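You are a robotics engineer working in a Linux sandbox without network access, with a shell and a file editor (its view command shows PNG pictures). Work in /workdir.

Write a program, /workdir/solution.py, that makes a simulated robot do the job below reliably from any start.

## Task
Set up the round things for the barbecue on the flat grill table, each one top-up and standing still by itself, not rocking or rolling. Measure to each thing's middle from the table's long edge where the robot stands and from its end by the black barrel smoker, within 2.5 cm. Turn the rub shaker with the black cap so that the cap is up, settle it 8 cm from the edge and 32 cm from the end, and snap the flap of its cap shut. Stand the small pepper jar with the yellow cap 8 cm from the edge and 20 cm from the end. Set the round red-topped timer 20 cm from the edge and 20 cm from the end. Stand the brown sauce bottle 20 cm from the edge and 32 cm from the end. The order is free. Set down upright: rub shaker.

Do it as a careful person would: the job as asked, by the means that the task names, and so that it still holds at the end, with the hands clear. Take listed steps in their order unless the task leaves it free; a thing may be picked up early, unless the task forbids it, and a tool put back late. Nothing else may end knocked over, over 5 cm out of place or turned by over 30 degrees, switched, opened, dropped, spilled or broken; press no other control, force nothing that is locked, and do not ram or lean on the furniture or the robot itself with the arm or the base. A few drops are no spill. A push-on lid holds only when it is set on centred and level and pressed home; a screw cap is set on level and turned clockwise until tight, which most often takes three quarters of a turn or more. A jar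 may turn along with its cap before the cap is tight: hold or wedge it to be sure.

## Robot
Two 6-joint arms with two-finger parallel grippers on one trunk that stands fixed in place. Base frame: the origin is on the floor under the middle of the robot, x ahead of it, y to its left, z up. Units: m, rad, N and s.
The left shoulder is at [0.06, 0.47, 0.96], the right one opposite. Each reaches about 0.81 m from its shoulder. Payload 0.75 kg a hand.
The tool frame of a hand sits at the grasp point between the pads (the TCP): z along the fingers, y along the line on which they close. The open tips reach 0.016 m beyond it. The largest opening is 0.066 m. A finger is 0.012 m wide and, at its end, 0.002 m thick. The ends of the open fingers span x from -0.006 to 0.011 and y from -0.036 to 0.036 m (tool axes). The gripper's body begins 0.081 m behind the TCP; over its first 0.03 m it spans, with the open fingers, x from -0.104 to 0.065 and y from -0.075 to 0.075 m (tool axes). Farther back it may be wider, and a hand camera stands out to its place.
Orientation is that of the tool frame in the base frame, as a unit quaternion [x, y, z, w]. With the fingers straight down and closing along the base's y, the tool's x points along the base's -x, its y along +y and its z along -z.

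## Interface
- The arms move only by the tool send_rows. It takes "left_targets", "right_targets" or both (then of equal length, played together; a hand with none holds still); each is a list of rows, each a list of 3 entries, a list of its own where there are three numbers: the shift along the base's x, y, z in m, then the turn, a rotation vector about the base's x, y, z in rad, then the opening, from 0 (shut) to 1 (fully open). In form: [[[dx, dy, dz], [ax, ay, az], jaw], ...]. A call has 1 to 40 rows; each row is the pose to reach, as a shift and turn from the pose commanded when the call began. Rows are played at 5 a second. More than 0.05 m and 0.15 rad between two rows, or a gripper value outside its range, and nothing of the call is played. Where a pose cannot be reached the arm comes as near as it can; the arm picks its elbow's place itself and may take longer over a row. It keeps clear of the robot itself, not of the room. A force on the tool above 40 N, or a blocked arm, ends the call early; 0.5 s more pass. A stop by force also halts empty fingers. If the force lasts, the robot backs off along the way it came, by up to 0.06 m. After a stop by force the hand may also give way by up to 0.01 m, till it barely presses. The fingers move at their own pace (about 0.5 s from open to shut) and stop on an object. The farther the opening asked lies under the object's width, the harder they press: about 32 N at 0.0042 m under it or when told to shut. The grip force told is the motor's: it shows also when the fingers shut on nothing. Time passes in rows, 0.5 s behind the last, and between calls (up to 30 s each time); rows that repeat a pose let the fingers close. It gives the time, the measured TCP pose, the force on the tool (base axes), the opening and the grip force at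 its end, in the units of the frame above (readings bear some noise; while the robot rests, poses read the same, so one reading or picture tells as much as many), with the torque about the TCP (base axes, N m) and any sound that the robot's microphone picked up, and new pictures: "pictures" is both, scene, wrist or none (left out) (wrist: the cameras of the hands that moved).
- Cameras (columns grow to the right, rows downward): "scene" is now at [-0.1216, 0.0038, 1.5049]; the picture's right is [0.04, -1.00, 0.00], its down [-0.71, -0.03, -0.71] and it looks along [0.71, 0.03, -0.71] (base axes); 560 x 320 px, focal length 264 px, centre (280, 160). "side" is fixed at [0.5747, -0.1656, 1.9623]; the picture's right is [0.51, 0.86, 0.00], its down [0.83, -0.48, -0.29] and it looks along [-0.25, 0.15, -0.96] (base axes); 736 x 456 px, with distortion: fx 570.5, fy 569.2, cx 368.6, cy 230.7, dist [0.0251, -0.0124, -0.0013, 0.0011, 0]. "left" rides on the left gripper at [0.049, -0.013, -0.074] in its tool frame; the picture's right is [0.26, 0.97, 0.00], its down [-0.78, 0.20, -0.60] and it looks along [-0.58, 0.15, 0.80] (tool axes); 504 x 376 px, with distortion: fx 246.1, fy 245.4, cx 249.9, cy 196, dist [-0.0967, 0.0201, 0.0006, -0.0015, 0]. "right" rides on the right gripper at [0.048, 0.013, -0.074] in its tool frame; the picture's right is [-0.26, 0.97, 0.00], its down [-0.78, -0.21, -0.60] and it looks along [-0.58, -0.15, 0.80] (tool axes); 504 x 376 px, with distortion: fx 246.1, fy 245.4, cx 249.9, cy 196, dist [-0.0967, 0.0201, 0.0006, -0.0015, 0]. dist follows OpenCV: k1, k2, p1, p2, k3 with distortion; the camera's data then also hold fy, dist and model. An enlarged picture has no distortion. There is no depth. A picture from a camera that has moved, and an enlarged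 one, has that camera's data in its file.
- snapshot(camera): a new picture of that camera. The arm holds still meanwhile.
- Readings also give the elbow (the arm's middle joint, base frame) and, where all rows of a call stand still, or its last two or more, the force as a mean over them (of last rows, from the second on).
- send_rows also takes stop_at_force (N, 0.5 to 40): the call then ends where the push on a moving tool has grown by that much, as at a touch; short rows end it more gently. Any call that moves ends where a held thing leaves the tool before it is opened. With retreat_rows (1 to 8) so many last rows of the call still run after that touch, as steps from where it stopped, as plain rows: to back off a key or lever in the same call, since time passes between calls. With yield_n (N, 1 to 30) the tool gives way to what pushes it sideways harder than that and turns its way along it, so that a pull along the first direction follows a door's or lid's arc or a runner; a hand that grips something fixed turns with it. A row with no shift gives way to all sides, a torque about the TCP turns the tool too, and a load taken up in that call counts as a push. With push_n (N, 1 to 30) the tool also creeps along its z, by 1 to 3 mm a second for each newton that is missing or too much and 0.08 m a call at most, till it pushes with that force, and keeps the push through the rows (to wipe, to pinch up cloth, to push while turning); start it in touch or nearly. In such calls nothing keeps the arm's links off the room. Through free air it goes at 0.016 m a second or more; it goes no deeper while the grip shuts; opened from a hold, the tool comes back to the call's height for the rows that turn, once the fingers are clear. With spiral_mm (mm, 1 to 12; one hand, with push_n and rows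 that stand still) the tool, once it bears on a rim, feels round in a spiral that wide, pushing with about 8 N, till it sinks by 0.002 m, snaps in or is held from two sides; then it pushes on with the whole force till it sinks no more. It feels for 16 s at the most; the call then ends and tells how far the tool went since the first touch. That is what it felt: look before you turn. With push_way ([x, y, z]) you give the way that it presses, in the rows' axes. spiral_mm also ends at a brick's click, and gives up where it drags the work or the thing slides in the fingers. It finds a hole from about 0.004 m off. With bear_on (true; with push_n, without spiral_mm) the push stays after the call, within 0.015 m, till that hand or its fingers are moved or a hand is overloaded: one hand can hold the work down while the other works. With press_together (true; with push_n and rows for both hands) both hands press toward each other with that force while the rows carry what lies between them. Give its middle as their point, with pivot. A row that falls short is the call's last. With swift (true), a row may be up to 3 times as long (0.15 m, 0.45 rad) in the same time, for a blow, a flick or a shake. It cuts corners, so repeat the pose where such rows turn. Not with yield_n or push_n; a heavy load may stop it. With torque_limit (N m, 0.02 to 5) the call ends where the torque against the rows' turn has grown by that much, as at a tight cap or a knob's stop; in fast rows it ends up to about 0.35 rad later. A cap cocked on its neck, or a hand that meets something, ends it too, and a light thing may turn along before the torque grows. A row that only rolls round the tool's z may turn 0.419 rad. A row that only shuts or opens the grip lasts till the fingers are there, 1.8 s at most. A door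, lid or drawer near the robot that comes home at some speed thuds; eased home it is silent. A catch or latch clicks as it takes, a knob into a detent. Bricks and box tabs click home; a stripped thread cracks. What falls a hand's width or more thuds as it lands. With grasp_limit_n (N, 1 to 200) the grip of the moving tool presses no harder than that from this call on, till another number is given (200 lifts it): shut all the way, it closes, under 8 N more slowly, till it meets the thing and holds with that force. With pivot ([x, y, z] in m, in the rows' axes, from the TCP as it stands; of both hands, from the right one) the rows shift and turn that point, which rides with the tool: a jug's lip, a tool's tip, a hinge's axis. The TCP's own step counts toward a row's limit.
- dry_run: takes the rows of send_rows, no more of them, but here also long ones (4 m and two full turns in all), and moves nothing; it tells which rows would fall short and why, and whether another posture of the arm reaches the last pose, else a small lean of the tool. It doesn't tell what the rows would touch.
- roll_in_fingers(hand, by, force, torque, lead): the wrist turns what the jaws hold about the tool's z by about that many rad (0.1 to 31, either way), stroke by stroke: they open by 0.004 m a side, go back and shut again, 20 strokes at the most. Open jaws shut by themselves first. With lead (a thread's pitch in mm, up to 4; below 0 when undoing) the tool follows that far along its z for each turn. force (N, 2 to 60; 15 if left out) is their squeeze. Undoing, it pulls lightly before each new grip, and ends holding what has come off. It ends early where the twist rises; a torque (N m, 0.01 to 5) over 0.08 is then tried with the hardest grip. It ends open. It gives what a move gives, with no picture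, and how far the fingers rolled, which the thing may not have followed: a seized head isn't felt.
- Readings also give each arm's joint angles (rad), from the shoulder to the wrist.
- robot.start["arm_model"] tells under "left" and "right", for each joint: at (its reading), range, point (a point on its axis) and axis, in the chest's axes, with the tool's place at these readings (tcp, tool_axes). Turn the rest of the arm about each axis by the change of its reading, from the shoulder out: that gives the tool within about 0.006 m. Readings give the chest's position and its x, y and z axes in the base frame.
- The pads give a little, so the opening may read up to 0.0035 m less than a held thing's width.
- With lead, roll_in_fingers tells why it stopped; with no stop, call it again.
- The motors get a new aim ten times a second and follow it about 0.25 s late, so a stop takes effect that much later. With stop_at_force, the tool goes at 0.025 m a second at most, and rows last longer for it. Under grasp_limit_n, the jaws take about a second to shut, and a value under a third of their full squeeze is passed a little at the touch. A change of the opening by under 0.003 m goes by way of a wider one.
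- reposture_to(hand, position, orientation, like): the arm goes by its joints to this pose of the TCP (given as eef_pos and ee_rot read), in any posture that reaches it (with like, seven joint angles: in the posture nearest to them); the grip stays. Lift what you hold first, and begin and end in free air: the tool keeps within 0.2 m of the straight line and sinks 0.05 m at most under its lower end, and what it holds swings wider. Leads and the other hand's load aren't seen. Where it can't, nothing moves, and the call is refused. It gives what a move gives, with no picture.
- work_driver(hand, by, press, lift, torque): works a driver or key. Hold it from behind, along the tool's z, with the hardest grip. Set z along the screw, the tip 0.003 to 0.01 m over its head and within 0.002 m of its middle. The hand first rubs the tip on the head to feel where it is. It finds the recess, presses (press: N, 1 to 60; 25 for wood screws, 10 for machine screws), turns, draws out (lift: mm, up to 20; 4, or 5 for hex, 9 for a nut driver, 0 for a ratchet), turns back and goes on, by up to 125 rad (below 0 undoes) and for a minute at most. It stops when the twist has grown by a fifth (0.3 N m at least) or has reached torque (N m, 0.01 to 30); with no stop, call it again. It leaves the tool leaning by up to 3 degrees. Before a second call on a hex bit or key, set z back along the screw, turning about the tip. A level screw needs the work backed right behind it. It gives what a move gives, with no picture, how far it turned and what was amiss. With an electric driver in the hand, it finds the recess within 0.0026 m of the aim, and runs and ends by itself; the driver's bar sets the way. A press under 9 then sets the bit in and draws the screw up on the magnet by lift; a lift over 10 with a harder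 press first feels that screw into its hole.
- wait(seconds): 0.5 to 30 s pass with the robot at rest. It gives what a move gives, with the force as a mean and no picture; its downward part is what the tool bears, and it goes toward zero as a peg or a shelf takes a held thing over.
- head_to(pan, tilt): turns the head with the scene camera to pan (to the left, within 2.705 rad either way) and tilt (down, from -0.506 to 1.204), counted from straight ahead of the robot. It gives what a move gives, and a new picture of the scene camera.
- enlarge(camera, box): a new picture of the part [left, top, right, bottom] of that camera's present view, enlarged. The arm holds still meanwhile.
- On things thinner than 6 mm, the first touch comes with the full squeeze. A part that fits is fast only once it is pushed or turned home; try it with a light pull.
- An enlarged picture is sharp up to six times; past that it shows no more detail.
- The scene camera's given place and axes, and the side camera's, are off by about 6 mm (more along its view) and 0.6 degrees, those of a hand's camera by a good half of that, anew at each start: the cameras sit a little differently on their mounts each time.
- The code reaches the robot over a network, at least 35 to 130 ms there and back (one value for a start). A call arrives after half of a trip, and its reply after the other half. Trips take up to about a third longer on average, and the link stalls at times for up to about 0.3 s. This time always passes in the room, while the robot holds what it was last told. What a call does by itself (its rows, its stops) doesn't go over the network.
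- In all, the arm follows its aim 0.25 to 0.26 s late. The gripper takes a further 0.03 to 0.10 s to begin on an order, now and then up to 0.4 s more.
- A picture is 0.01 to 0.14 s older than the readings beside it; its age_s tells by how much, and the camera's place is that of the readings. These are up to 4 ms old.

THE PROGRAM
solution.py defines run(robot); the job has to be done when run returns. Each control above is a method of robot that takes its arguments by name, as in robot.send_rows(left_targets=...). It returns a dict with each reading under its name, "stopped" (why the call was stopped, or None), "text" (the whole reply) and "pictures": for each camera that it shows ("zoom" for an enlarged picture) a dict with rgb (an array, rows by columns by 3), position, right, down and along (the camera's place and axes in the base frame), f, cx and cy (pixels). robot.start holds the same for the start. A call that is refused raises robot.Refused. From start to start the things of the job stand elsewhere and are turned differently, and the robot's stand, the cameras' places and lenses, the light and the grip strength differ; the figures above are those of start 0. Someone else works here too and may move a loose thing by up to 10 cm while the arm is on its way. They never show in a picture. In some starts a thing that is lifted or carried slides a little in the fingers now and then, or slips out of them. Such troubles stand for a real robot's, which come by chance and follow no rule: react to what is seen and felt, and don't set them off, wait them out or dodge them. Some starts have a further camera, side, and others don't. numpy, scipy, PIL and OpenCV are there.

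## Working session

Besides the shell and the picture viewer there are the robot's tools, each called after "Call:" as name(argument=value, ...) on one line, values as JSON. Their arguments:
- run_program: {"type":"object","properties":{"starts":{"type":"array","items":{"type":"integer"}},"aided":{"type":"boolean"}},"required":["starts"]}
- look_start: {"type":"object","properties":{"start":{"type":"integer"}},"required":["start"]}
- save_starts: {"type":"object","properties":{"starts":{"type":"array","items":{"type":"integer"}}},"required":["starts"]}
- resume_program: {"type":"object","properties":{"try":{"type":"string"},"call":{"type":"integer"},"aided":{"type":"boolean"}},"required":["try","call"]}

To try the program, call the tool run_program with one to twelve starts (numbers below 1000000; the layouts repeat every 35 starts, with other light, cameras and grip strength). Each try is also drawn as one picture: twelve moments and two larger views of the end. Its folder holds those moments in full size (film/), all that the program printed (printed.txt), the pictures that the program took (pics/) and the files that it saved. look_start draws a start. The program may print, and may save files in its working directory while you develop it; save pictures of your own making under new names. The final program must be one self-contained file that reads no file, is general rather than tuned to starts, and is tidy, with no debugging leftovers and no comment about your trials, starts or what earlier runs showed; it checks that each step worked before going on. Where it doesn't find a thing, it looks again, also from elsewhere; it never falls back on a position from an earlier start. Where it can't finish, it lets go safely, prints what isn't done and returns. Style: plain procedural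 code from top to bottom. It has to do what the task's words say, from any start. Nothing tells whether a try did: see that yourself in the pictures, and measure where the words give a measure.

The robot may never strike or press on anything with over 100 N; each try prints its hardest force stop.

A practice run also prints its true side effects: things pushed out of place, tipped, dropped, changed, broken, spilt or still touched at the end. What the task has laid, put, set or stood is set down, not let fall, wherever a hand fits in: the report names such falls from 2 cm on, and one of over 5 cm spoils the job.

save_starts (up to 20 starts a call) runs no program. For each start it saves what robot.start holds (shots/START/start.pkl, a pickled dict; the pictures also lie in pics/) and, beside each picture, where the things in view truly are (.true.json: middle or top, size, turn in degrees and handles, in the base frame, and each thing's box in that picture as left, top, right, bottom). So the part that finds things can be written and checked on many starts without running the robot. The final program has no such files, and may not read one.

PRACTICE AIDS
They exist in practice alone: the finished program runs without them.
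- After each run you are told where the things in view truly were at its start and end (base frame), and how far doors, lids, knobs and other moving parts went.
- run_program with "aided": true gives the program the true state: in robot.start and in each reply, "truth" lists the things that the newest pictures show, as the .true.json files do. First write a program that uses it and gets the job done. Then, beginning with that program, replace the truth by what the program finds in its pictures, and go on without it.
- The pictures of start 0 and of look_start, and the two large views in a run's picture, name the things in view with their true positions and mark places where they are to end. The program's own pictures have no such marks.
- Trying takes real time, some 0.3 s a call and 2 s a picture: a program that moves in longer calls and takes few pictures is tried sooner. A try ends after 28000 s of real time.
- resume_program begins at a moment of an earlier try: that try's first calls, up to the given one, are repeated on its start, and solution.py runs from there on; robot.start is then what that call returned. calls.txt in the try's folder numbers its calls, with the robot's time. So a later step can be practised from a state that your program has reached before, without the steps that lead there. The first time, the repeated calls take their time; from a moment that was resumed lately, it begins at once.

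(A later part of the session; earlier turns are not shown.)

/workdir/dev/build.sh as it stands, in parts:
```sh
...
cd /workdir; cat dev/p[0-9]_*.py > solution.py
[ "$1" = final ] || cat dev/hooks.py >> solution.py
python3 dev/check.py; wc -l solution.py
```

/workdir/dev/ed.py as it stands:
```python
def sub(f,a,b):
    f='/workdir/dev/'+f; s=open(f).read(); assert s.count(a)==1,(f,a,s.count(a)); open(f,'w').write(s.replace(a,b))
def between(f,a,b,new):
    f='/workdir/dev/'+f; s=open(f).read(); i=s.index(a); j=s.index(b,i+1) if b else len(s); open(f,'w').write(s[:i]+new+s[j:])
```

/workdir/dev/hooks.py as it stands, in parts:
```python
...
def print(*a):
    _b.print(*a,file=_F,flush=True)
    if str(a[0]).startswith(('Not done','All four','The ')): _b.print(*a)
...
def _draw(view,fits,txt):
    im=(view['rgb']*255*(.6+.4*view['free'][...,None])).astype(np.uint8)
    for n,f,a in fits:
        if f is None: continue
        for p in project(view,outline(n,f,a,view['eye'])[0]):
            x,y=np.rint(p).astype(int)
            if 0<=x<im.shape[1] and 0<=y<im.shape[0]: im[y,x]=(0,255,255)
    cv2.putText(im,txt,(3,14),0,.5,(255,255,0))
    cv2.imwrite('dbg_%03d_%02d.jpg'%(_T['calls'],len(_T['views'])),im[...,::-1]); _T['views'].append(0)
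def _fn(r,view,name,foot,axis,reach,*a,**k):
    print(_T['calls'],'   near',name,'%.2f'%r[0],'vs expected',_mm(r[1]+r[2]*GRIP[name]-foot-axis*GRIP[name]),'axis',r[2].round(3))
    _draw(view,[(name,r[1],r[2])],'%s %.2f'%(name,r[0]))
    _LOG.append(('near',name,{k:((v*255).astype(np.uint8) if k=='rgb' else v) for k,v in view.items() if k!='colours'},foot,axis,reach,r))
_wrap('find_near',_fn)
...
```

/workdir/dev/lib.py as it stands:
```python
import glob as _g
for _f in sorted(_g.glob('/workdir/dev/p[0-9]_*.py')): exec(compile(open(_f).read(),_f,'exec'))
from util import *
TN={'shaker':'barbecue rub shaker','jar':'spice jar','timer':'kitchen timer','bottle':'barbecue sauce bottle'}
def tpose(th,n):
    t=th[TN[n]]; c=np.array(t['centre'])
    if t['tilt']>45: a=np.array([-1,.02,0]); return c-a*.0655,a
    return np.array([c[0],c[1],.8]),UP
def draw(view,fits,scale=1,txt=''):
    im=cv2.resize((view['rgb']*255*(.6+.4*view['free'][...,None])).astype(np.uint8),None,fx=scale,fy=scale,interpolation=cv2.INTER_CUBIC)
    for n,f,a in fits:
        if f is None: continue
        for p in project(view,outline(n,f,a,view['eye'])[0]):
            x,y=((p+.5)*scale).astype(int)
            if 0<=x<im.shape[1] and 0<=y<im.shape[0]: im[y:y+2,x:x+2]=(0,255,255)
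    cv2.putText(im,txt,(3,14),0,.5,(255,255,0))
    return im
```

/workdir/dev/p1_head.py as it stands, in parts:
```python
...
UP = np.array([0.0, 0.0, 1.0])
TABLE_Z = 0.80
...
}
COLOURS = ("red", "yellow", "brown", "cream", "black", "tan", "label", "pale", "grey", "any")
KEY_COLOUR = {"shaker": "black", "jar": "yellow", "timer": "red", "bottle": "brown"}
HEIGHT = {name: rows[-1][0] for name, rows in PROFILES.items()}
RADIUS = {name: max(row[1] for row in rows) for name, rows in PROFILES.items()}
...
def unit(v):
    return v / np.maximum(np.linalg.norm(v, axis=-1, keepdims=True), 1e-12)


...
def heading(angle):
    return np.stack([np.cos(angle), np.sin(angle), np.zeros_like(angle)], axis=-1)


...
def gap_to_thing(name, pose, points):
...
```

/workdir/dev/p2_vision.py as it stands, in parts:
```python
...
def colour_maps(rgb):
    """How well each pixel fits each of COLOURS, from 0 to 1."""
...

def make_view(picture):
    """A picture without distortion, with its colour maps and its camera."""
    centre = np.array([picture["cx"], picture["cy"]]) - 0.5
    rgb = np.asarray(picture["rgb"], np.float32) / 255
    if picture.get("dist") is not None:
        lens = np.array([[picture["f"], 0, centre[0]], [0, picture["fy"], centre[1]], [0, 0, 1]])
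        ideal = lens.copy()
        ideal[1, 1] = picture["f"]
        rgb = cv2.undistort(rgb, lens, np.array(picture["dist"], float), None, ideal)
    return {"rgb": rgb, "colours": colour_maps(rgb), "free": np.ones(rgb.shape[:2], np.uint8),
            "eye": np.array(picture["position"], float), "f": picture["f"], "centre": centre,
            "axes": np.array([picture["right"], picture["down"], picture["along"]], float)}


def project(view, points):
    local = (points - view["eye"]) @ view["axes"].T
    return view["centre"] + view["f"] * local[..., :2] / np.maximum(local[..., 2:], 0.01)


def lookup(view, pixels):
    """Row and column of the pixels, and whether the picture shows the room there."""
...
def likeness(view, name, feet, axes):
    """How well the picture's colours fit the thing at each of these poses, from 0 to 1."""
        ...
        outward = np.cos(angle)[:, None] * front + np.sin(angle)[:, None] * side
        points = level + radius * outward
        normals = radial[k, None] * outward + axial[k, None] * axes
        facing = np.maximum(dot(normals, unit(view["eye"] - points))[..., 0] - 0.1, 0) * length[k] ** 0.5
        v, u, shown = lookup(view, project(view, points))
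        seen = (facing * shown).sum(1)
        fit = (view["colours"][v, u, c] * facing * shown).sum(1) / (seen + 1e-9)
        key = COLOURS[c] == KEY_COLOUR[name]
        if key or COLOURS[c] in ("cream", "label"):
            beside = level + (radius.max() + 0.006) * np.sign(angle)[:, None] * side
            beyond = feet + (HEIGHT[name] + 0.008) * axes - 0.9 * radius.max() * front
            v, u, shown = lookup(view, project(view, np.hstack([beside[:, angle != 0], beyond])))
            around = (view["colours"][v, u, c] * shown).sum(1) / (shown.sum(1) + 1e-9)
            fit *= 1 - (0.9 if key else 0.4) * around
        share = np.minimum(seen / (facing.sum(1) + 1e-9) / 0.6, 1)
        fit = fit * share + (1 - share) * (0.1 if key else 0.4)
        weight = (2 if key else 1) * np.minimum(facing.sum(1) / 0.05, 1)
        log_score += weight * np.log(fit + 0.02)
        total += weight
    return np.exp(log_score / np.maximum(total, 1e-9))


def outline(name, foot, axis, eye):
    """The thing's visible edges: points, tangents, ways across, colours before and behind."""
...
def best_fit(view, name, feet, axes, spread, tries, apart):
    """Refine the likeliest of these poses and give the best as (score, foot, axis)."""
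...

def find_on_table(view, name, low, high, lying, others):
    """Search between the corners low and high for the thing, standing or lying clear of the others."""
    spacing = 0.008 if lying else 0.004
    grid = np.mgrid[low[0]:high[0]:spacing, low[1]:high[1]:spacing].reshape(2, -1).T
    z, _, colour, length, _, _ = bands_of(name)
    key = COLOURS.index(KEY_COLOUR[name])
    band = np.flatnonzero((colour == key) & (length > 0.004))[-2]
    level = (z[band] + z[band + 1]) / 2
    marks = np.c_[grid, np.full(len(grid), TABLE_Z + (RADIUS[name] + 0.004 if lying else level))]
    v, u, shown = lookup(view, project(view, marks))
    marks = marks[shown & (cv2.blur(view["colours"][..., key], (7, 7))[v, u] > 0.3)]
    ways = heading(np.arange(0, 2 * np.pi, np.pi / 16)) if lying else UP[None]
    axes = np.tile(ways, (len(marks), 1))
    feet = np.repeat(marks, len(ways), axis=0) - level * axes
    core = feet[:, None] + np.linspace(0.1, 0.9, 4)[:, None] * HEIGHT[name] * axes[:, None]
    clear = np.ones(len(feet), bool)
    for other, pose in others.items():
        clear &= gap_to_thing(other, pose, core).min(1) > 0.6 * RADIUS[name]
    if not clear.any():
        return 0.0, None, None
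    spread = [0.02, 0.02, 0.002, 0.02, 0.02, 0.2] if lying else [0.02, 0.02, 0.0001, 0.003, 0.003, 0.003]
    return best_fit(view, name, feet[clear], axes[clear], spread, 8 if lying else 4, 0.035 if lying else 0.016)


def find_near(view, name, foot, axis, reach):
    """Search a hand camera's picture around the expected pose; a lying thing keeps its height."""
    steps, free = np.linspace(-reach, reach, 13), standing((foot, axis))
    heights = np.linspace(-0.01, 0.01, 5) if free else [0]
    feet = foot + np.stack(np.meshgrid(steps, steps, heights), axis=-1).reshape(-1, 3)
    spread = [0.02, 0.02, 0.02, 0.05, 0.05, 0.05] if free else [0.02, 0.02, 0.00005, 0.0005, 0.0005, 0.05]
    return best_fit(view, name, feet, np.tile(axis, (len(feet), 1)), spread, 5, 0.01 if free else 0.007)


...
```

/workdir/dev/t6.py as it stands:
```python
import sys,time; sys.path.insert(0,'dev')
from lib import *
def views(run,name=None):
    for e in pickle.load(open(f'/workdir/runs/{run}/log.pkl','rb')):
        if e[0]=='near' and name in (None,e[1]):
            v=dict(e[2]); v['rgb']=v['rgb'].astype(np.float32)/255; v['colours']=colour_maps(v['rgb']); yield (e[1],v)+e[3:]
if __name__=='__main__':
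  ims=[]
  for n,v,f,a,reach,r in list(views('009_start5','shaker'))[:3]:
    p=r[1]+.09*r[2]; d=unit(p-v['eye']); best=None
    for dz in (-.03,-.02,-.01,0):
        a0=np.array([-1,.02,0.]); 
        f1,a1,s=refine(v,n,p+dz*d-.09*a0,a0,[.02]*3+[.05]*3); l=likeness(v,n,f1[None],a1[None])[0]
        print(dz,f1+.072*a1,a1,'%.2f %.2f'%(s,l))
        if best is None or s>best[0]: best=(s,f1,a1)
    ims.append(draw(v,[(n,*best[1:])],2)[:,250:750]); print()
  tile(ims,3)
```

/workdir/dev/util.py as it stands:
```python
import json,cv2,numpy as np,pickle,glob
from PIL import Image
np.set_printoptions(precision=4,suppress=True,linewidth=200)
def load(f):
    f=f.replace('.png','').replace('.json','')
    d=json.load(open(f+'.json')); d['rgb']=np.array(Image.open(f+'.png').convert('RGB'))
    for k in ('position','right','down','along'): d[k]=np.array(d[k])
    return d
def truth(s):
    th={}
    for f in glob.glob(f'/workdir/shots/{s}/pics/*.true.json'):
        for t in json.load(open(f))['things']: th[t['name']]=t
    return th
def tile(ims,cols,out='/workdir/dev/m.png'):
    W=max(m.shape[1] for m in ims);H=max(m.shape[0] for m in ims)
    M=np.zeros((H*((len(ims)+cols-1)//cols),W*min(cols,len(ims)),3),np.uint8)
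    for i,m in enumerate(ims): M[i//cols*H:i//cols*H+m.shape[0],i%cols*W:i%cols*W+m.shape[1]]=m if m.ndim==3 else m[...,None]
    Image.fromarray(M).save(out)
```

View /workdir/dev/m.png

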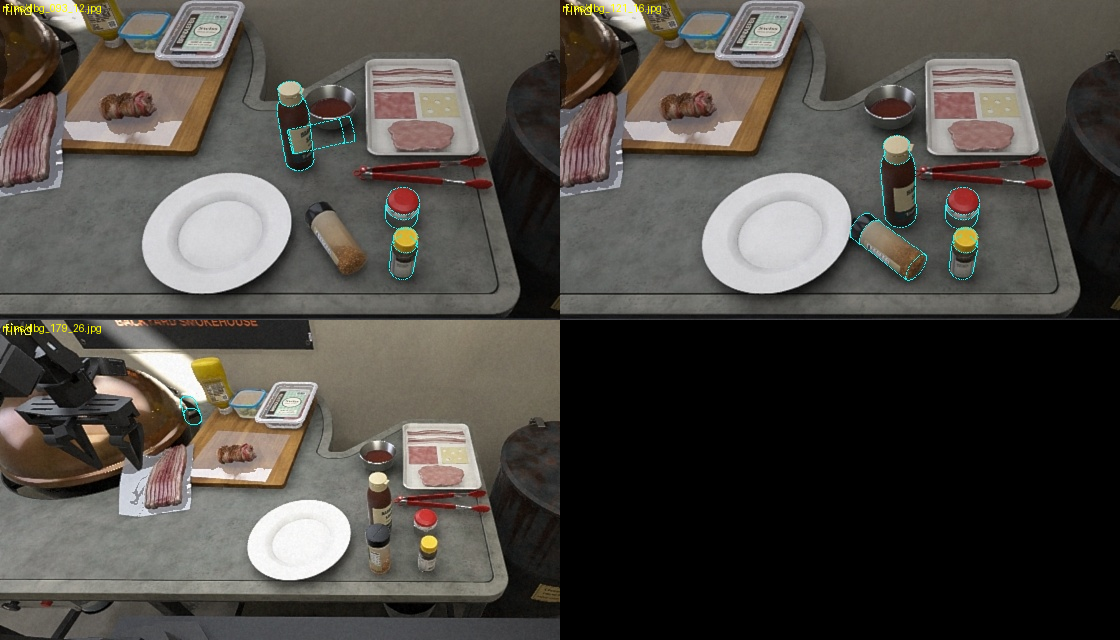

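```bash
cd /workdir; cat > dev/ds.py <<'E'
import sys,time; sys.path.insert(0,'dev')
from lib import *
import lib,os
def surveys(pat='runs/01[1-9]_*'):
    for d in sorted(glob.glob(pat)):
        if not os.path.exists(d+'/log.pkl'): continue
        k=0
        for e in pickle.load(open(d+'/log.pkl','rb')):
            if e[0]=='find' and len(e[2][0])==4 and e[4]:
                v=dict(e[1]); v['rgb']=v['rgb'].astype(np.float32)/255; v['colours']=colour_maps(v['rgb']); k+=1
                yield d[5:],k,v,e[2],e[3],e[4]
def tr(T,n):
    c,tilt,_=T[TN[n]]; return np.array(c),tilt>45
def middle(n,p): return p[0]+p[1]*{'shaker':.0655,'jar':.05,'timer':.017,'bottle':.093}[n]
if __name__=='__main__':
  for run,k,v,a,r,T in surveys():
    out=[]
    for n in TN:
        if TN[n] not in T: continue
        c,ly=tr(T,n)
        if n not in r: out.append('%s MISSING'%n); continue
        if np.linalg.norm(middle(n,r[n])-c)>.035: out.append('%s OFF %s'%(n,((middle(n,r[n])-c)*1e3).round()))
    if out: print(run,k,out)
E
python3 dev/ds.py
cat > dev/t16.py <<'E'
from ds import *
ims=[]
for run,k,v,a,r,T in surveys('runs/016_start[13]*'):
    if (run,k) in (('016_start3',4),('016_start12',6)):
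        c,ly=tr(T,'shaker'); p=project(v,c).astype(int)
        crop=lambda m:cv2.resize(m[max(p[1]-70,0):p[1]+50,p[0]-60:p[0]+60],None,fx=2,fy=2,interpolation=cv2.INTER_CUBIC)
        ims.append(crop((v['rgb']*255).astype(np.uint8)))
        for col in ('black','tan','label'): ims.append(crop((v['colours'][...,COLOURS.index(col)]*255).astype(np.uint8)))
        print(run,np.median(v['rgb'].max(2)))
tile(ims,4)
E
python3 dev/t16.py
```

```text
016_start12 7 ['shaker OFF [699. 755. -35.]']
016_start3 4 ['shaker OFF [259.  41.   3.]']
016_start12 0.40392157
016_start3 0.36862746
```

View /workdir/dev/m.png

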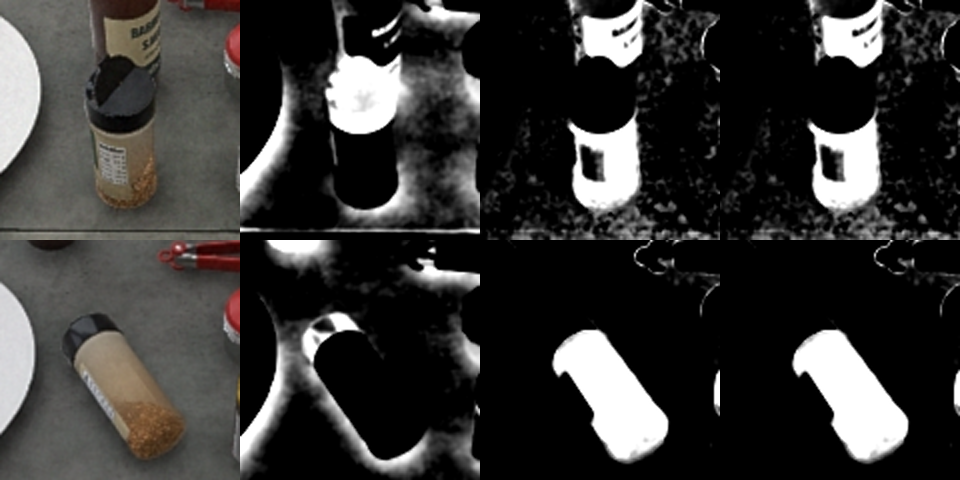

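```bash
cd /workdir; cat > dev/t17.py <<'E'
from ds import *
# true score and best false score of the shaker in each survey
rows=[]
for run,k,v,a,r,T in surveys():
    if TN['shaker'] not in T: continue
    c,ly=tr(T,'shaker'); others={n:p for n,p in r.items() if n!='shaker'}; t=time.time()
    fits=[find_on_table(v,'shaker',a[1],a[2],l,others) for l in (False,True)]; t=time.time()-t
    f=fits[ly]; ok=f[1] is not None and np.linalg.norm(middle('shaker',f[1:])-c)<.035
    w=dict(v,free=v['free'].copy())
    if ok: cv2.fillPoly(w['free'],[cv2.convexHull(project(v,outline('shaker',*f[1:],v['eye'])[0]).astype(np.int32))],0)
    false=max(find_on_table(w,'shaker',a[1],a[2],l,others)[0] for l in (False,True))
    if rows and rows[-1][0]==run and abs(rows[-1][3]-f[0])<.025 and rows[-1][2]==ly: continue
    rows.append((run,k,ly,f[0])); print(run[4:],k,'ly' if ly else 'st','%.2f'%f[0],'' if ok else 'WRONG','alt %.2f false %.2f'%(fits[1-ly][0],false),'%.1fs'%t,end=' | ')
E
python3 dev/t17.py; echo; echo; cp dev/p1_head.py dev/bak_p1.txt; cp dev/p2_vision.py dev/bak_p2.txt; cd dev; python3 - <<'E'
from ed import *
sub('p1_head.py','KEY_COLOUR = {"shaker": "black",','KEY_COLOUR = {"shaker": "label",')
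sub('p2_vision.py','''        if key or COLOURS[c] in ("cream", "label"):''','''        if key or COLOURS[c] in ("cream", "black"):''')
sub('p2_vision.py','''    band = np.flatnonzero((colour == key) & (length > 0.004))[-2]
''','''    band = np.flatnonzero((colour == key) & (length > 0.004))[-2:][0]
''')
sub('p2_vision.py','''    marks = marks[shown & (cv2.blur(view["colours"][..., key], (7, 7))[v, u] > 0.3)]
''','''    patch = int(0.02 * view["f"]) + 1
    marks = marks[shown & (cv2.blur(view["colours"][..., key], (patch, patch))[v, u] > 0.3)]
''')
sub('p2_vision.py','''    for other, pose in others.items():
        clear &= gap_to_thing(other, pose, core).min(1) > 0.6 * RADIUS[name]
''','''    sights = core[:, :, None] + np.arange(0, 0.25, 0.03)[:, None] * unit(view["eye"] - core)[:, :, None]
    for other, pose in others.items():
        gaps = gap_to_thing(other, pose, sights)
        clear &= (gaps[..., 0].min(1) > 0.6 * RADIUS[name]) & ((gaps.min(2) > 0).sum(1) > 2)
''')
sub('p2_vision.py','standing or lying clear of the others."""','standing or lying, clear of the others\n    and not hidden behind them."""')
E
cd ..; python3 dev/t17.py
```

```text
start0 1 ly 0.68  alt 0.32 false 0.37 1.3s | start0 6 st 0.46  alt 0.37 false 0.37 1.0s | start0 7 st 0.49  alt 0.38 false 0.38 1.1s | start0 19 st 0.46  alt 0.38 false 0.38 0.8s | start20 1 ly 0.68  alt 0.23 false 0.46 0.7s | start20 7 ly 0.71  alt 0.27 false 0.38 0.7s | start20 8 st 0.50  alt 0.42 false 0.38 0.7s | start8 1 ly 0.70  alt 0.23 false 0.34 1.1s | start8 6 st 0.55  alt 0.37 false 0.39 0.8s | start8 7 st 0.50  alt 0.37 false 0.38 0.8s | start8 10 st 0.53  alt 0.38 false 0.38 0.8s | start8 11 st 0.47  alt 0.37 false 0.37 0.8s | start8 1 st 0.54  alt 0.36 false 0.39 0.8s | start8 1 st 0.53  alt 0.36 false 0.36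 0.8s | start8 1 st 0.54  alt 0.36 false 0.36 0.7s | start8 4 st 0.50  alt 0.36 false 0.36 0.7s | start0 1 ly 0.69  alt 0.35 false 0.38 0.7s | start0 5 st 0.45  alt 0.38 false 0.38 0.7s | start0 6 st 0.51  alt 0.38 false 0.38 0.7s | start0 7 st 0.46  alt 0.38 false 0.38 0.7s | start13 1 ly 0.71  alt 0.24 false 0.35 0.7s | start13 4 st 0.64  alt 0.41 false 0.35 0.7s | start13 5 st 0.53  alt 0.36 false 0.36 0.8s | start2 1 ly 0.70  alt 0.19 false 0.35 1.0s | start2 5 st 0.68  alt 0.38 false 0.35 0.8s | start2 6 st 0.59  alt 0.43 false 0.43 0.9s | start9 1 ly 0.73  alt 0.34 false 0.36 0.8s | start9 4 st 0.65  alt 0.40 false 0.33 0.8s | start9 5 st 0.55  alt 0.37 false 0.43 0.8s | start9 6 st 0.48  alt 0.37 false 0.43 1.0s | start1 1 ly 0.69  alt 0.19 false 0.39 0.8s | start1 7 st 0.64  alt 0.44 false 0.35 0.7s | start1 10 st 0.55  alt 0.34 false 0.43 0.8s | start12 1 ly 0.70  alt 0.24 false 0.35 0.9s | start12 6 st 0.54  alt 0.39 false 0.39 1.1s | start12 7 st 0.33  alt 0.39 false 0.39 0.8s | start3 1 ly 0.70  alt 0.25 false 0.38 0.8s | start3 4 ly 0.41 WRONG alt 0.24 false 0.41 0.9s | start3 5 ly 0.53  alt 0.32 false 0.40 1.0s | start4 1 ly 0.70  alt 0.41 false 0.41 0.8s | start4 5 st 0.67  alt 0.44 false 0.34 0.8s | start4 6 st 0.50  alt 0.39 false 0.39 0.8s | start4 9 st 0.55  alt 0.40 false 0.40 0.7s | start6 1 ly 0.71  alt 0.31 false 0.34 0.7s | start6 5 st 0.63  alt 0.43 false 0.33 1.0s | start6 6 st 0.48  alt 0.35 false 0.36 1.0s | start7 1 ly 0.74  alt 0.23 false 0.40 0.7s | start7 6 st 0.55  alt 0.39 false 0.39 0.7s | start7 7 st 0.48  alt 0.39 false 0.39 0.7s | 
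Still running in the background as job /tmp/bash_jobs.1000/eedf6053c3b0 (pid 4294).
```

```bash
kill -- -$(cat /tmp/bash_jobs.1000/eedf6053c3b0/pid); cd /workdir/dev; python3 - <<'E'
from ed import *
between('p2_vision.py','def find_on_table','def find_near','''def find_on_table(view, name, low, high, lying, others):
    """Search between the corners low and high for the thing, standing or lying, clear of the others
    and not hidden behind them."""
    spacing = 0.008 if lying else 0.004
    grid = np.mgrid[low[0]:high[0]:spacing, low[1]:high[1]:spacing].reshape(2, -1).T
    ways = heading(np.arange(0, 2 * np.pi, np.pi / 16)) if lying else UP[None]
    axes = np.tile(ways, (len(grid), 1))
    middles = np.c_[grid, np.full(len(grid), TABLE_Z + (RADIUS[name] + 0.004 if lying else HEIGHT[name] / 2))]
    feet = np.repeat(middles, len(ways), axis=0) - HEIGHT[name] / 2 * axes
    patch = int(0.015 * view["f"]) + 1
    for level, colour in TELLTALES[name]:
        v, u, shown = lookup(view, project(view, feet + level * axes))
        likely = shown & (cv2.blur(view["colours"][..., COLOURS.index(colour)], (patch, patch))[v, u] > 0.25)
        feet, axes = feet[likely], axes[likely]
    for other, pose in others.items():
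        core = feet[:, None] + np.linspace(0.1, 0.9, 4)[:, None] * HEIGHT[name] * axes[:, None]
        sights = core[:, :, None] + np.arange(0, 0.25, 0.04)[:, None] * unit(view["eye"] - core)[:, :, None]
        gaps = gap_to_thing(other, pose, sights)
        clear = (gaps[..., 0].min(1) > 0.6 * RADIUS[name]) & ((gaps.min(2) > 0).sum(1) > 1)
        feet, axes = feet[clear], axes[clear]
    if len(feet) == 0:
        return 0.0, None, None
    spread = [0.02, 0.02, 0.002, 0.02, 0.02, 0.2] if lying else [0.02, 0.02, 0.0001, 0.003, 0.003, 0.003]
    return best_fit(view, name, feet, axes, spread, 8 if lying else 4, 0.035 if lying else 0.016)


''')
sub('p1_head.py','''HEIGHT = {''','''# Heights on each thing's axis in front of which a colour shows from nearly any side.
TELLTALES = {"shaker": [(0.05, "label"), (0.125, "black")], "jar": [(0.093, "yellow")],
             "timer": [(0.06, "red")], "bottle": [(0.145, "brown"), (0.182, "cream")]}
HEIGHT = {''')
E
cd ..; cat > dev/t17.py <<'E'
from ds import *
rows=[]; name=sys.argv[1]; last=None
for run,k,v,a,r,T in surveys(*sys.argv[2:]):
    if TN[name] not in T: continue
    c,ly=tr(T,name); key=(run,[T.get(TN[n],(0,))[0] for n in (name,'bottle')],T.get('shaker flap'))
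    if key==last: continue
    last=key
    others={n:p for n,p in r.items() if n!=name and (n!='shaker' or np.linalg.norm(middle(n,p)-tr(T,n)[0])<.035)}; t=time.time()
    fits=[find_on_table(v,name,a[1],a[2],l,others) for l in (False,True)]; t=time.time()-t
    f=fits[ly]; ok=f[1] is not None and np.linalg.norm(middle(name,f[1:])-c)<.035
    w=dict(v,free=v['free'].copy())
    if ok: cv2.fillPoly(w['free'],[cv2.convexHull(project(v,outline(name,*f[1:],v['eye'])[0]).astype(np.int32))],0)
    false=max(find_on_table(w,name,a[1],a[2],l,others)[0] for l in (False,True))
    rows.append((f[0],fits[1-ly][0],false,ly,t))
    if not ok or f[0]<max(false,fits[1-ly][0])+.12: print(run,k,'ly' if ly else 'st','%.2f'%f[0],'' if ok else 'WRONG','alt %.2f false %.2f'%(fits[1-ly][0],false),'%.1fs'%t,flush=True)
R=np.array(rows)
for l in (0,1):
    if (R[:,3]==l).any(): print('ly',l,(R[:,3]==l).sum(),'true/alt/false/-/time pct 0,10,50,100\n',np.percentile(R[R[:,3]==l],[0,10,50,100],axis=0).T[[0,1,2,4]].round(2).tolist())
E
timeout 500 python3 dev/t17.py shaker 'runs/01[56]_*'
```

```text
015_start0 7 st 0.44  alt 0.33 false 0.32 1.0s
015_start9 6 st 0.53  alt 0.33 false 0.43 0.9s
015_start9 7 st 0.53  alt 0.33 false 0.43 1.1s
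016_start6 7 st 0.49  alt 0.33 false 0.37 1.2s
ly 0 30 true/alt/false/-/time pct 0,10,50,100
 [[0.44, 0.5, 0.58, 0.68], [0.31, 0.33, 0.38, 0.43], [0.31, 0.33, 0.38, 0.43], [0.62, 0.66, 0.86, 1.42]]
ly 1 19 true/alt/false/-/time pct 0,10,50,100
 [[0.57, 0.64, 0.67, 0.7], [0.21, 0.22, 0.28, 0.38], [0.32, 0.34, 0.37, 0.4], [0.62, 0.65, 0.85, 1.17]]
```

```bash
cd /workdir; (timeout 550 python3 dev/t17.py bottle 'runs/01[56]_*'; timeout 200 python3 dev/t17.py jar 'runs/016_*') > /tmp/a.txt 2>&1 & cd /workdir; cat > dev/t15.py <<'E'
from t6 import *
S=[]
for run in sys.argv[1:]:
  for n,v,f,a,reach,r in list(views(run,'shaker')):
    q=find_near(v,n,f,a,reach); S.append((r[0],q[0],a[2]>.5))
    h=.7*HEIGHT[n]; d=(q[1]+h*q[2]-r[1]-h*r[2])*1e3; z=(q[1]+h*q[2]-f-h*a)*1e3
    if np.linalg.norm(d)>4 or q[0]<.42: print(run,'st' if a[2]>.5 else 'ly',reach,'%.2f > %.2f'%(r[0],q[0]),d.round(),'vs exp',z.round())
S=np.array(S)
for l in (0,1): print(l,np.percentile(S[S[:,2]==l,:2],[0,10,50],axis=0).T.round(2).tolist())
E
timeout 500 python3 dev/t15.py 014_start8 $(cd runs; ls -d 01[56]_*); wait; cat /tmp/a.txt
```

```text
014_start8 st 0.03 0.27 > 0.47 [ 22. -22. -27.] vs exp [ -7. -11.   1.]
015_start0 st 0.01 0.56 > 0.52 [-9.  2. -1.] vs exp [-0. -0.  0.]
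015_start13 st 0.03 0.29 > 0.36 [ 0. -2. -0.] vs exp [ 7. -1. -8.]
016_start1 st 0.01 0.54 > 0.43 [-4. -5.  4.] vs exp [-3. -3.  2.]
016_start1 st 0.03 0.44 > 0.42 [ 0.  0. -0.] vs exp [-5. -4. -0.]
016_start12 st 0.024 0.48 > 0.22 [-18.  35.  20.] vs exp [-18.  33.  16.]
016_start12 st 0.03 0.46 > 0.34 [-0. -0.  0.] vs exp [ 2.  3. -2.]
016_start12 st 0.01 0.47 > 0.32 [-0. -0.  1.] vs exp [-0.  0.  1.]
016_start12 st 0.024 0.54 > 0.32 [-2. -1. -1.] vs exp [-1. -2. -5.]
016_start4 st 0.03 0.39 > 0.34 [ 1. -1. 17.] vs exp [-12.  -0. -19.]
016_start7 st 0.03 0.40 > 0.33 [-14. -39.  -2.] vs exp [-18. -26.  -3.]
016_start7 st 0.01 0.61 > 0.50 [ 3. -4.  1.] vs exp [ 2. -6.  2.]
016_start7 st 0.024 0.30 > 0.22 [21. 32.  8.] vs exp [ -4.  13. -11.]
016_start7 st 0.024 0.36 > 0.32 [-1.  4. -2.] vs exp [-3.  7. -3.]
016_start7 st 0.03 0.30 > 0.29 [12. -2. 23.] vs exp [19. -2. -8.]
016_start7 st 0.03 0.44 > 0.37 [0. 0. 0.] vs exp [ -3.  -1. -15.]
016_start7 st 0.01 0.37 > 0.38 [-3. -3. -9.] vs exp [-3. -5. -8.]
016_start7 st 0.024 0.32 > 0.27 [ 12.  17. -14.] vs exp [-11.   6. -20.]
016_start7 st 0.024 0.37 > 0.29 [-12.  -4.  13.] vs exp [-13.  -1.  11.]
016_start7 st 0.024 0.38 > 0.25 [-5.  3.  2.] vs exp [-3. 14. -9.]
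016_start7 st 0.024 0.53 > 0.42 [-0.  0.  0.] vs exp [  5.  13. -14.]
0 [[0.44, 0.47, 0.57], [0.43, 0.48, 0.54]]
1 [[0.27, 0.38, 0.48], [0.22, 0.32, 0.5]]
015_start13 5 st 0.45  alt 0.34 false 0.35 1.0s
015_start13 7 st 0.45  alt 0.35 false 0.35 0.7s
016_start1 5 ly 0.31 WRONG alt 0.31 false 0.31 1.0s
016_start1 6 ly 0.30 WRONG alt 0.31 false 0.31 1.1s
016_start1 7 ly 0.30 WRONG alt 0.32 false 0.32 0.6s
016_start1 8 ly 0.30 WRONG alt 0.32 false 0.32 0.7s
016_start1 9 ly 0.30 WRONG alt 0.32 false 0.32 0.6s
016_start1 11 st 0.51  alt 0.40 false 0.31 0.7s
ly 0 44 true/alt/false/-/time pct 0,10,50,100
 [[0.45, 0.5, 0.55, 0.66], [0.3, 0.32, 0.36, 0.47], [0.29, 0.32, 0.35, 0.41], [0.67, 0.76, 0.94, 1.37]]
ly 1 5 true/alt/false/-/time pct 0,10,50,100
 [[0.3, 0.3, 0.3, 0.31], [0.31, 0.31, 0.32, 0.32], [0.31, 0.31, 0.32, 0.32], [0.58, 0.58, 0.72, 1.08]]
016_start1 1 st 0.60  alt 0.52 false 0.31 0.6s
016_start1 4 st 0.59  alt 0.55 false 0.32 0.6s
016_start1 5 st 0.58  alt 0.55 false 0.32 0.6s
016_start1 6 st 0.59  alt 0.55 false 0.31 0.7s
016_start1 7 st 0.58  alt 0.55 false 0.33 0.7s
016_start1 8 st 0.58  alt 0.55 false 0.32 0.6s
016_start1 9 st 0.58  alt 0.55 false 0.30 0.6s
016_start1 10 st 0.58  alt 0.54 false 0.31 0.6s
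016_start1 11 st 0.58  alt 0.55 false 0.33 0.6s
016_start12 1 st 0.60  alt 0.56 false 0.25 0.6s
016_start12 3 st 0.59  alt 0.52 false 0.20 0.6s
016_start12 4 st 0.59  alt 0.52 false 0.26 0.6s
016_start12 5 st 0.59  alt 0.52 false 0.16 0.6s
016_start12 6 st 0.58  alt 0.51 false 0.22 0.6s
016_start12 7 st 0.58  alt 0.51 false 0.17 0.5s
016_start3 1 st 0.60  alt 0.56 false 0.25 0.5s
016_start3 3 st 0.57  alt 0.51 false 0.10 0.6s
016_start3 4 st 0.56  alt 0.51 false 0.15 0.5s
016_start3 5 st 0.57  alt 0.50 false 0.16 0.5s
016_start4 1 st 0.61  alt 0.52 false 0.34 0.5s
016_start4 5 st 0.59  alt 0.52 false 0.33 0.5s
016_start4 6 st 0.59  alt 0.52 false 0.38 1.0s
016_start4 7 st 0.59  alt 0.52 false 0.34 0.6s
016_start4 9 st 0.59  alt 0.51 false 0.37 0.4s
016_start6 1 st 0.61  alt 0.58 false 0.32 0.5s
016_start6 2 st 0.59  alt 0.48 false 0.32 0.5s
016_start6 4 st 0.60  alt 0.55 false 0.33 0.5s
016_start6 5 st 0.58  alt 0.53 false 0.34 0.6s
016_start6 6 st 0.58  alt 0.54 false 0.27 0.5s
016_start6 7 st 0.58  alt 0.53 false 0.32 0.5s
016_start7 1 st 0.63  alt 0.56 false 0.37 0.8s
016_start7 3 st 0.61  alt 0.56 false 0.37 0.5s
016_start7 4 st 0.60  alt 0.56 false 0.37 0.5s
016_start7 5 st 0.61  alt 0.56 false 0.37 0.4s
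016_start7 6 st 0.60  alt 0.55 false 0.37 0.4s
016_start7 7 st 0.60  alt 0.55 false 0.37 0.4s
016_start7 9 st 0.60  alt 0.55 false 0.37 0.4s
ly 0 38 true/alt/false/-/time pct 0,10,50,100
 [[0.56, 0.58, 0.59, 0.63], [0.47, 0.51, 0.54, 0.58], [0.1, 0.17, 0.32, 0.38], [0.42, 0.45, 0.58, 0.97]]
```

```bash
cd /workdir; cat > dev/t18.py <<'E'
from t6 import *
ims=[]
for run in sys.argv[1:]:
  for n,v,f,a,reach,r in list(views(run,'shaker')):
    if a[2]<.5: continue
    q=find_near(v,n,f,a,reach)
    if q[0]<.335 and len(ims)<16:
        p=project(v,f+.09*a).astype(int)
        crop=lambda m:cv2.copyMakeBorder(m,150,150,150,150,cv2.BORDER_CONSTANT)[p[1]+30:p[1]+250,p[0]+30:p[0]+270]
        ims.append(crop(draw(v,[(n,*q[1:])])))
        ims.append(crop((v['colours'][...,[COLOURS.index(c) for c in ('label','label','black')]]*255).astype(np.uint8)))
tile(ims,4)
E
python3 dev/t18.py 016_start12 016_start7
```

```text
(no output)
```

View /workdir/dev/m.png

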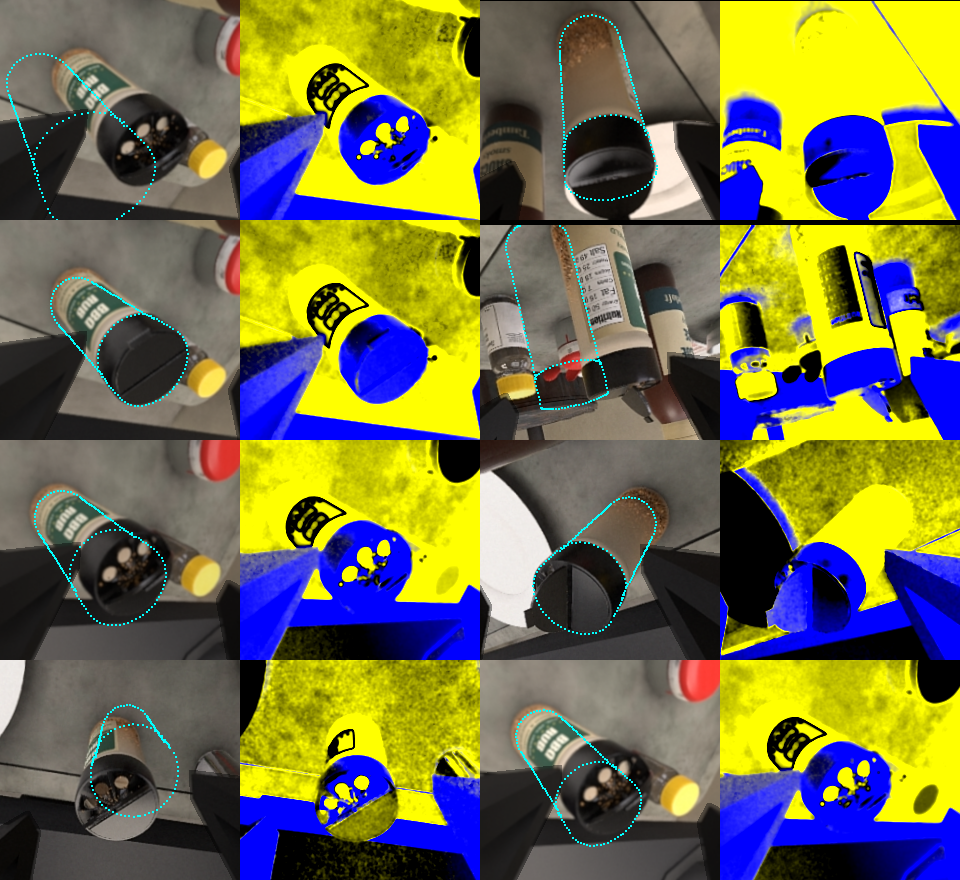

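```bash
cd /workdir/dev; python3 - <<'E'
from ed import *
sub('p2_vision.py','''def make_view(picture):
    """A picture without distortion, with its colour maps and its camera."""''','''def balanced(view):
    """The view with the colour cast taken out, judged by the grey table below, and with its colour maps."""
    rgb = view["rgb"]
    v, u = np.mgrid[0:rgb.shape[0]:4, 0:rgb.shape[1]:4]
    rays = unit(np.dstack([u - view["centre"][0], v - view["centre"][1], 0 * u + view["f"]]) @ view["axes"])
    some = rgb[v, u]
    grey = (rays[..., 2] < -0.2) & (np.ptp(some, axis=2) < 0.3 * some.max(2)) & (np.abs(some.max(2) - 0.55) < 0.3)
    if grey.mean() > 0.03:
        rgb = rgb / np.median(some[grey] / some[grey].mean(1, keepdims=True), axis=0)
    return dict(view, rgb=rgb, colours=colour_maps(rgb))


def make_view(picture):
    """A picture without distortion, with its colour maps and its camera."""''')
between('p2_vision.py','''    return {"rgb": rgb, "colours": colour_maps(rgb)''','def project','''    return balanced({"rgb": rgb, "free": np.ones(rgb.shape[:2], np.uint8), "f": picture["f"], "centre": centre,
                     "eye": np.array(picture["position"], float),
                     "axes": np.array([picture["right"], picture["down"], picture["along"]], float)})


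''')
sub('t6.py',"v['colours']=colour_maps(v['rgb']);","v=balanced(v);")
sub('ds.py',"v['colours']=colour_maps(v['rgb']);","v=balanced(v);")
sub('hooks.py',"im=(view['rgb']*255*","im=(np.clip(view['rgb'],0,1)*255*")
import re
s=open('hooks.py').read().replace("((v*255).astype(np.uint8)","((np.clip(v,0,1)*255).astype(np.uint8)"); open('hooks.py','w').write(s)
sub('lib.py',"(view['rgb']*255*","(np.clip(view['rgb'],0,1)*255*")
E
cd ..; cat > dev/t15.py <<'E'
from t6 import *
import lib
if sys.argv[1]!='-': lib.KEY_COLOUR['shaker']=sys.argv[1]
S=[]
for run in sys.argv[3:]:
  for n,v,f,a,reach,r in list(views(run,None if sys.argv[2]=='all' else sys.argv[2])):
    q=find_near(v,n,f,a,reach); S.append((r[0],q[0],a[2]>.5,list(TN).index(n)))
    h=.7*HEIGHT[n]; d=(q[1]+h*q[2]-r[1]-h*r[2])*1e3; z=(q[1]+h*q[2]-f-h*a)*1e3
    if np.linalg.norm(d)>6 or q[0]<.36: print(run,n,'st' if a[2]>.5 else 'ly',reach,'%.2f > %.2f'%(r[0],q[0]),d.round(),'vs exp',z.round())
S=np.array(S)
for i,n in enumerate(TN):
  for l in (0,1):
    m=(S[:,2]==l)&(S[:,3]==i)
    if m.any(): print(n,l,m.sum(),np.percentile(S[m,:2],[0,10,50],axis=0).T.round(2).tolist())
E
R="014_start8 $(cd runs; ls -d 01[56]_*)"; timeout 500 python3 dev/t15.py label all $R > /tmp/a.txt & timeout 500 python3 dev/t15.py black shaker $R; wait; echo; cat /tmp/a.txt
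```

```text
014_start8 shaker st 0.03 0.27 > 0.30 [ 23. -23. -20.] vs exp [ -7. -12.   8.]
015_start13 shaker st 0.03 0.29 > 0.31 [-0. -0. -0.] vs exp [ 7.  1. -8.]
016_start4 shaker st 0.03 0.39 > 0.40 [ 2. -1. 19.] vs exp [-12.  -0. -17.]
016_start7 shaker st 0.024 0.30 > 0.28 [ 7.  8. 10.] vs exp [-18. -12.  -8.]
016_start7 shaker st 0.03 0.30 > 0.46 [-14.  -2.   7.] vs exp [ -7.  -2. -24.]
016_start7 shaker st 0.03 0.44 > 0.41 [  5.   4. -22.] vs exp [  2.   4. -37.]
016_start7 shaker st 0.01 0.37 > 0.41 [  8.   9. -13.] vs exp [  7.   7. -12.]
016_start7 shaker st 0.024 0.32 > 0.30 [ 4. -2. -2.] vs exp [-19. -13.  -8.]
shaker 0 33 [[0.44, 0.47, 0.57], [0.46, 0.48, 0.58]]
shaker 1 80 [[0.27, 0.38, 0.48], [0.28, 0.4, 0.53]]

014_start8 shaker st 0.03 0.27 > 0.44 [ 22. -22. -27.] vs exp [ -7. -11.   1.]
015_start0 jar st 0.01 0.61 > 0.59 [ 9. -3. -2.] vs exp [ 9. -2. -3.]
015_start0 bottle st 0.03 0.35 > 0.30 [ 1. -0. -0.] vs exp [-20. -20.   3.]
015_start0 bottle st 0.01 0.35 > 0.32 [ 1. -0. -0.] vs exp [ 4.  3. -2.]
015_start0 bottle st 0.01 0.36 > 0.29 [ 1. -0.  0.] vs exp [ 2.  1. -3.]
015_start13 shaker st 0.03 0.29 > 0.34 [-0. -1. -1.] vs exp [ 6.  0. -9.]
015_start2 jar st 0.01 0.51 > 0.54 [-12.   1.   6.] vs exp [-1.  0. -0.]
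015_start9 jar st 0.01 0.55 > 0.49 [ 4.  9. -3.] vs exp [ 5. 10. -6.]
016_start1 timer st 0.01 0.15 > 0.14 [  5.  16. -10.] vs exp [ -5.  10. -12.]
016_start1 bottle st 0.03 0.38 > 0.34 [ 0.  0. -0.] vs exp [-4.  5.  6.]
016_start1 bottle st 0.01 0.40 > 0.34 [ 0. -0. -0.] vs exp [ 1. -1. -3.]
016_start1 bottle st 0.01 0.38 > 0.35 [ 0. -0.  0.] vs exp [-3.  1. -3.]
016_start12 jar st 0.03 0.59 > 0.56 [ 7. -3. -3.] vs exp [ 6. -2. -0.]
016_start12 bottle st 0.03 0.37 > 0.20 [ 1. -0. -2.] vs exp [-5. -9. -3.]
016_start12 bottle st 0.01 0.38 > 0.22 [ 1.  0. -0.] vs exp [ 2.  1. -2.]
016_start12 bottle st 0.03 0.45 > 0.36 [ 2.  2. -1.] vs exp [1. 7. 4.]
016_start12 bottle st 0.01 0.35 > 0.34 [ 1.  1. -0.] vs exp [-0.  2. -2.]
016_start12 bottle st 0.01 0.31 > 0.28 [1. 1. 0.] vs exp [ 1.  1. -1.]
016_start4 shaker st 0.03 0.39 > 0.43 [ 4. -0. 33.] vs exp [-10.   0.  -3.]
016_start7 shaker st 0.03 0.40 > 0.50 [ 8. -6. -5.] vs exp [ 4.  7. -6.]
016_start7 shaker st 0.024 0.30 > 0.49 [27. 31.  8.] vs exp [  3.  11. -11.]
016_start7 shaker st 0.03 0.30 > 0.48 [-14.  -2.   7.] vs exp [ -7.  -2. -24.]
016_start7 shaker st 0.03 0.44 > 0.42 [ 4.  4. 13.] vs exp [ 1.  4. -2.]
016_start7 shaker st 0.01 0.37 > 0.45 [ 8. 10. -5.] vs exp [ 7.  7. -4.]
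016_start7 shaker st 0.024 0.32 > 0.52 [25. 23. -5.] vs exp [  2.  11. -11.]
shaker 0 33 [[0.44, 0.47, 0.57], [0.45, 0.5, 0.56]]
shaker 1 80 [[0.27, 0.38, 0.48], [0.34, 0.49, 0.56]]
jar 1 36 [[0.42, 0.47, 0.56], [0.42, 0.48, 0.56]]
timer 1 35 [[0.15, 0.51, 0.6], [0.14, 0.53, 0.6]]
bottle 0 6 [[0.46, 0.49, 0.53], [0.43, 0.46, 0.51]]
bottle 1 39 [[0.31, 0.36, 0.47], [0.2, 0.3, 0.44]]
```

```bash
cd /workdir; cat > dev/t18.py <<'E'
from t6 import *
ims=[]
for run in sys.argv[1:]:
  for n,v,f,a,reach,r in list(views(run,'bottle')):
    if a[2]<.5: continue
    q=find_near(v,n,f,a,reach)
    if q[0]<.31 and len(ims)<8:
        l=likeness(v,n,q[1][None],q[2][None])[0]; print(q[0],l,q[0]**2/l)
        crop=lambda m:cv2.resize(m[:,60:440],None,fx=.66,fy=.66,interpolation=cv2.INTER_AREA)
        ims.append(crop(draw(v,[(n,*q[1:])])))
        ims.append(crop((v['colours'][...,[COLOURS.index(c) for c in ('brown','cream','black')]]*255).astype(np.uint8)))
tile(ims,4)
E
python3 dev/t18.py 016_start12 015_start0
```

```text
0.19765388423940902 0.16635901772935333 0.234835829690238
0.2189230834710571 0.1804007661933349 0.2656713576543898
0.2817837390119478 0.25525279589131883 0.3110723049841194
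0.3013574547077296 0.2968995096012702 0.30588233584449404
```

View /workdir/dev/m.png

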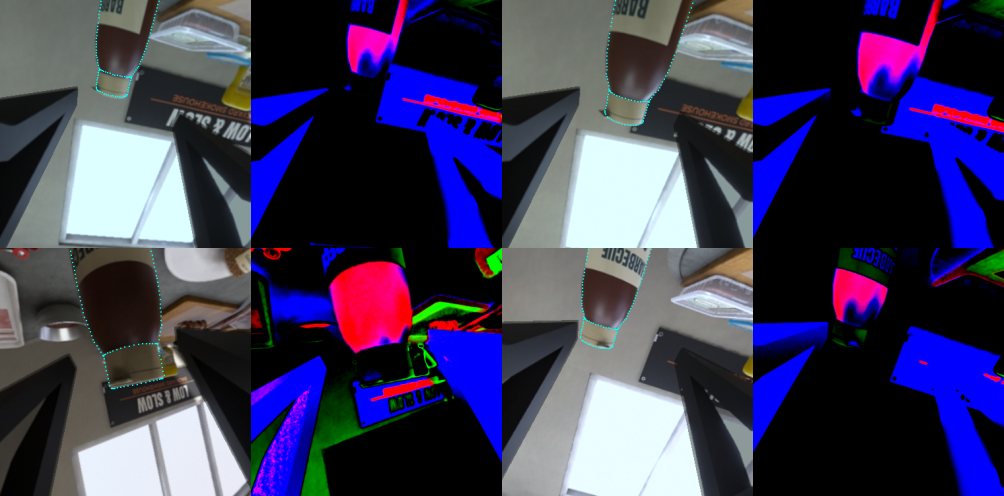

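```bash
cd /workdir/dev; python3 - <<'E'
from ed import *
sub('p2_vision.py','(rays[..., 2] < -0.2)','(rays[..., 2] < -0.45)')
sub('p2_vision.py','log_score += weight * np.log(fit + 0.02)','log_score += weight * np.log(fit + 0.02 if key else 0.88 * fit + 0.12)')
sub('p1_head.py','"tan", "label"','"tan", "label"')
E
cd ..; R="014_start8 $(cd runs; ls -d 01[56]_*)"; timeout 550 python3 dev/t15.py label all $R > /tmp/a.txt & (timeout 270 python3 dev/t17.py shaker 'runs/01[56]_*'; timeout 280 python3 dev/t17.py bottle 'runs/01[56]_*' | grep -v '016_start1 '); wait; echo; grep -v '^01' /tmp/a.txt; grep -E '> 0.([12]|3[0-5])' /tmp/a.txt
```

```text
015_start0 7 st 0.48  alt 0.39 false 0.39 0.7s
015_start2 1 ly 0.42 WRONG alt 0.19 false 0.42 0.6s
016_start1 6 ly 0.46  alt 0.20 false 0.37 0.7s
016_start1 10 st 0.56  alt 0.40 false 0.44 0.7s
016_start1 11 st 0.55  alt 0.42 false 0.44 0.7s
016_start12 7 st 0.48  alt 0.40 false 0.40 0.8s
ly 0 30 true/alt/false/-/time pct 0,10,50,100
 [[0.48, 0.53, 0.6, 0.67], [0.35, 0.36, 0.39, 0.42], [0.35, 0.36, 0.39, 0.47], [0.58, 0.63, 0.74, 1.0]]
ly 1 19 true/alt/false/-/time pct 0,10,50,100
 [[0.42, 0.55, 0.62, 0.65], [0.19, 0.2, 0.25, 0.36], [0.36, 0.37, 0.39, 0.42], [0.61, 0.62, 0.69, 0.93]]
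015_start13 5 st 0.45  alt 0.34 false 0.32 0.7s
015_start13 7 st 0.46  alt 0.35 false 0.32 0.5s
ly 0 44 true/alt/false/-/time pct 0,10,50,100
 [[0.45, 0.51, 0.54, 0.64], [0.29, 0.31, 0.35, 0.48], [0.28, 0.29, 0.31, 0.43], [0.51, 0.53, 0.57, 1.22]]
ly 1 5 true/alt/false/-/time pct 0,10,50,100
 [[0.28, 0.28, 0.29, 0.29], [0.29, 0.29, 0.29, 0.3], [0.29, 0.29, 0.29, 0.3], [0.49, 0.5, 0.97, 1.15]]

shaker 0 33 [[0.44, 0.47, 0.57], [0.45, 0.5, 0.56]]
shaker 1 80 [[0.27, 0.38, 0.48], [0.36, 0.5, 0.56]]
jar 1 36 [[0.42, 0.47, 0.56], [0.42, 0.48, 0.56]]
timer 1 35 [[0.15, 0.51, 0.6], [0.15, 0.53, 0.59]]
bottle 0 6 [[0.46, 0.49, 0.53], [0.43, 0.46, 0.51]]
bottle 1 39 [[0.31, 0.36, 0.47], [0.36, 0.4, 0.49]]
016_start1 timer st 0.01 0.15 > 0.15 [  5.  16. -10.] vs exp [ -6.   9. -12.]
```

```bash
cd /workdir; cat > dev/t16.py <<'E'
from ds import *
ims=[]
for run,k,v,a,r,T in surveys('runs/01[56]_start*'):
    if (run,k) in (('015_start2',1),('016_start1',6),('015_start0',7),('016_start12',7)):
        c,ly=tr(T,'shaker'); p=project(v,c).astype(int)
        f=find_on_table(v,'shaker',a[1],a[2],ly,{n:p for n,p in r.items() if n!='shaker'})
        crop=lambda m:cv2.resize(m[max(p[1]-70,0):p[1]+50,p[0]-60:p[0]+60],None,fx=2,fy=2,interpolation=cv2.INTER_CUBIC)
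        ims.append(crop(draw(v,[('shaker',*f[1:])])))
        ims.append(crop((v['colours'][...,[COLOURS.index(c) for c in ('label','label','black')]]*255).astype(np.uint8)))
        l=likeness(v,'shaker',f[1][None],f[2][None])[0]; l2=likeness(v,'shaker',r['shaker'][0][None],r['shaker'][1][None])[0]; print(run,f[0],l,f[0]**2/l,l2)
tile(ims,4)
E
python3 dev/t16.py
```

```text
015_start0 0.48416531932963913 0.6225208011113658 0.37655939532153176 0.6226201534698237
015_start2 0.4176064985215433 0.5397171702218828 0.3231232898070081 0.673147338829966
016_start1 0.45977561350275364 0.49341677030257736 0.42842811086903443 0.6299441859957208
016_start12 0.48365823055428603 0.6951339082179053 0.33651830419639633 0.3533092092584218
```

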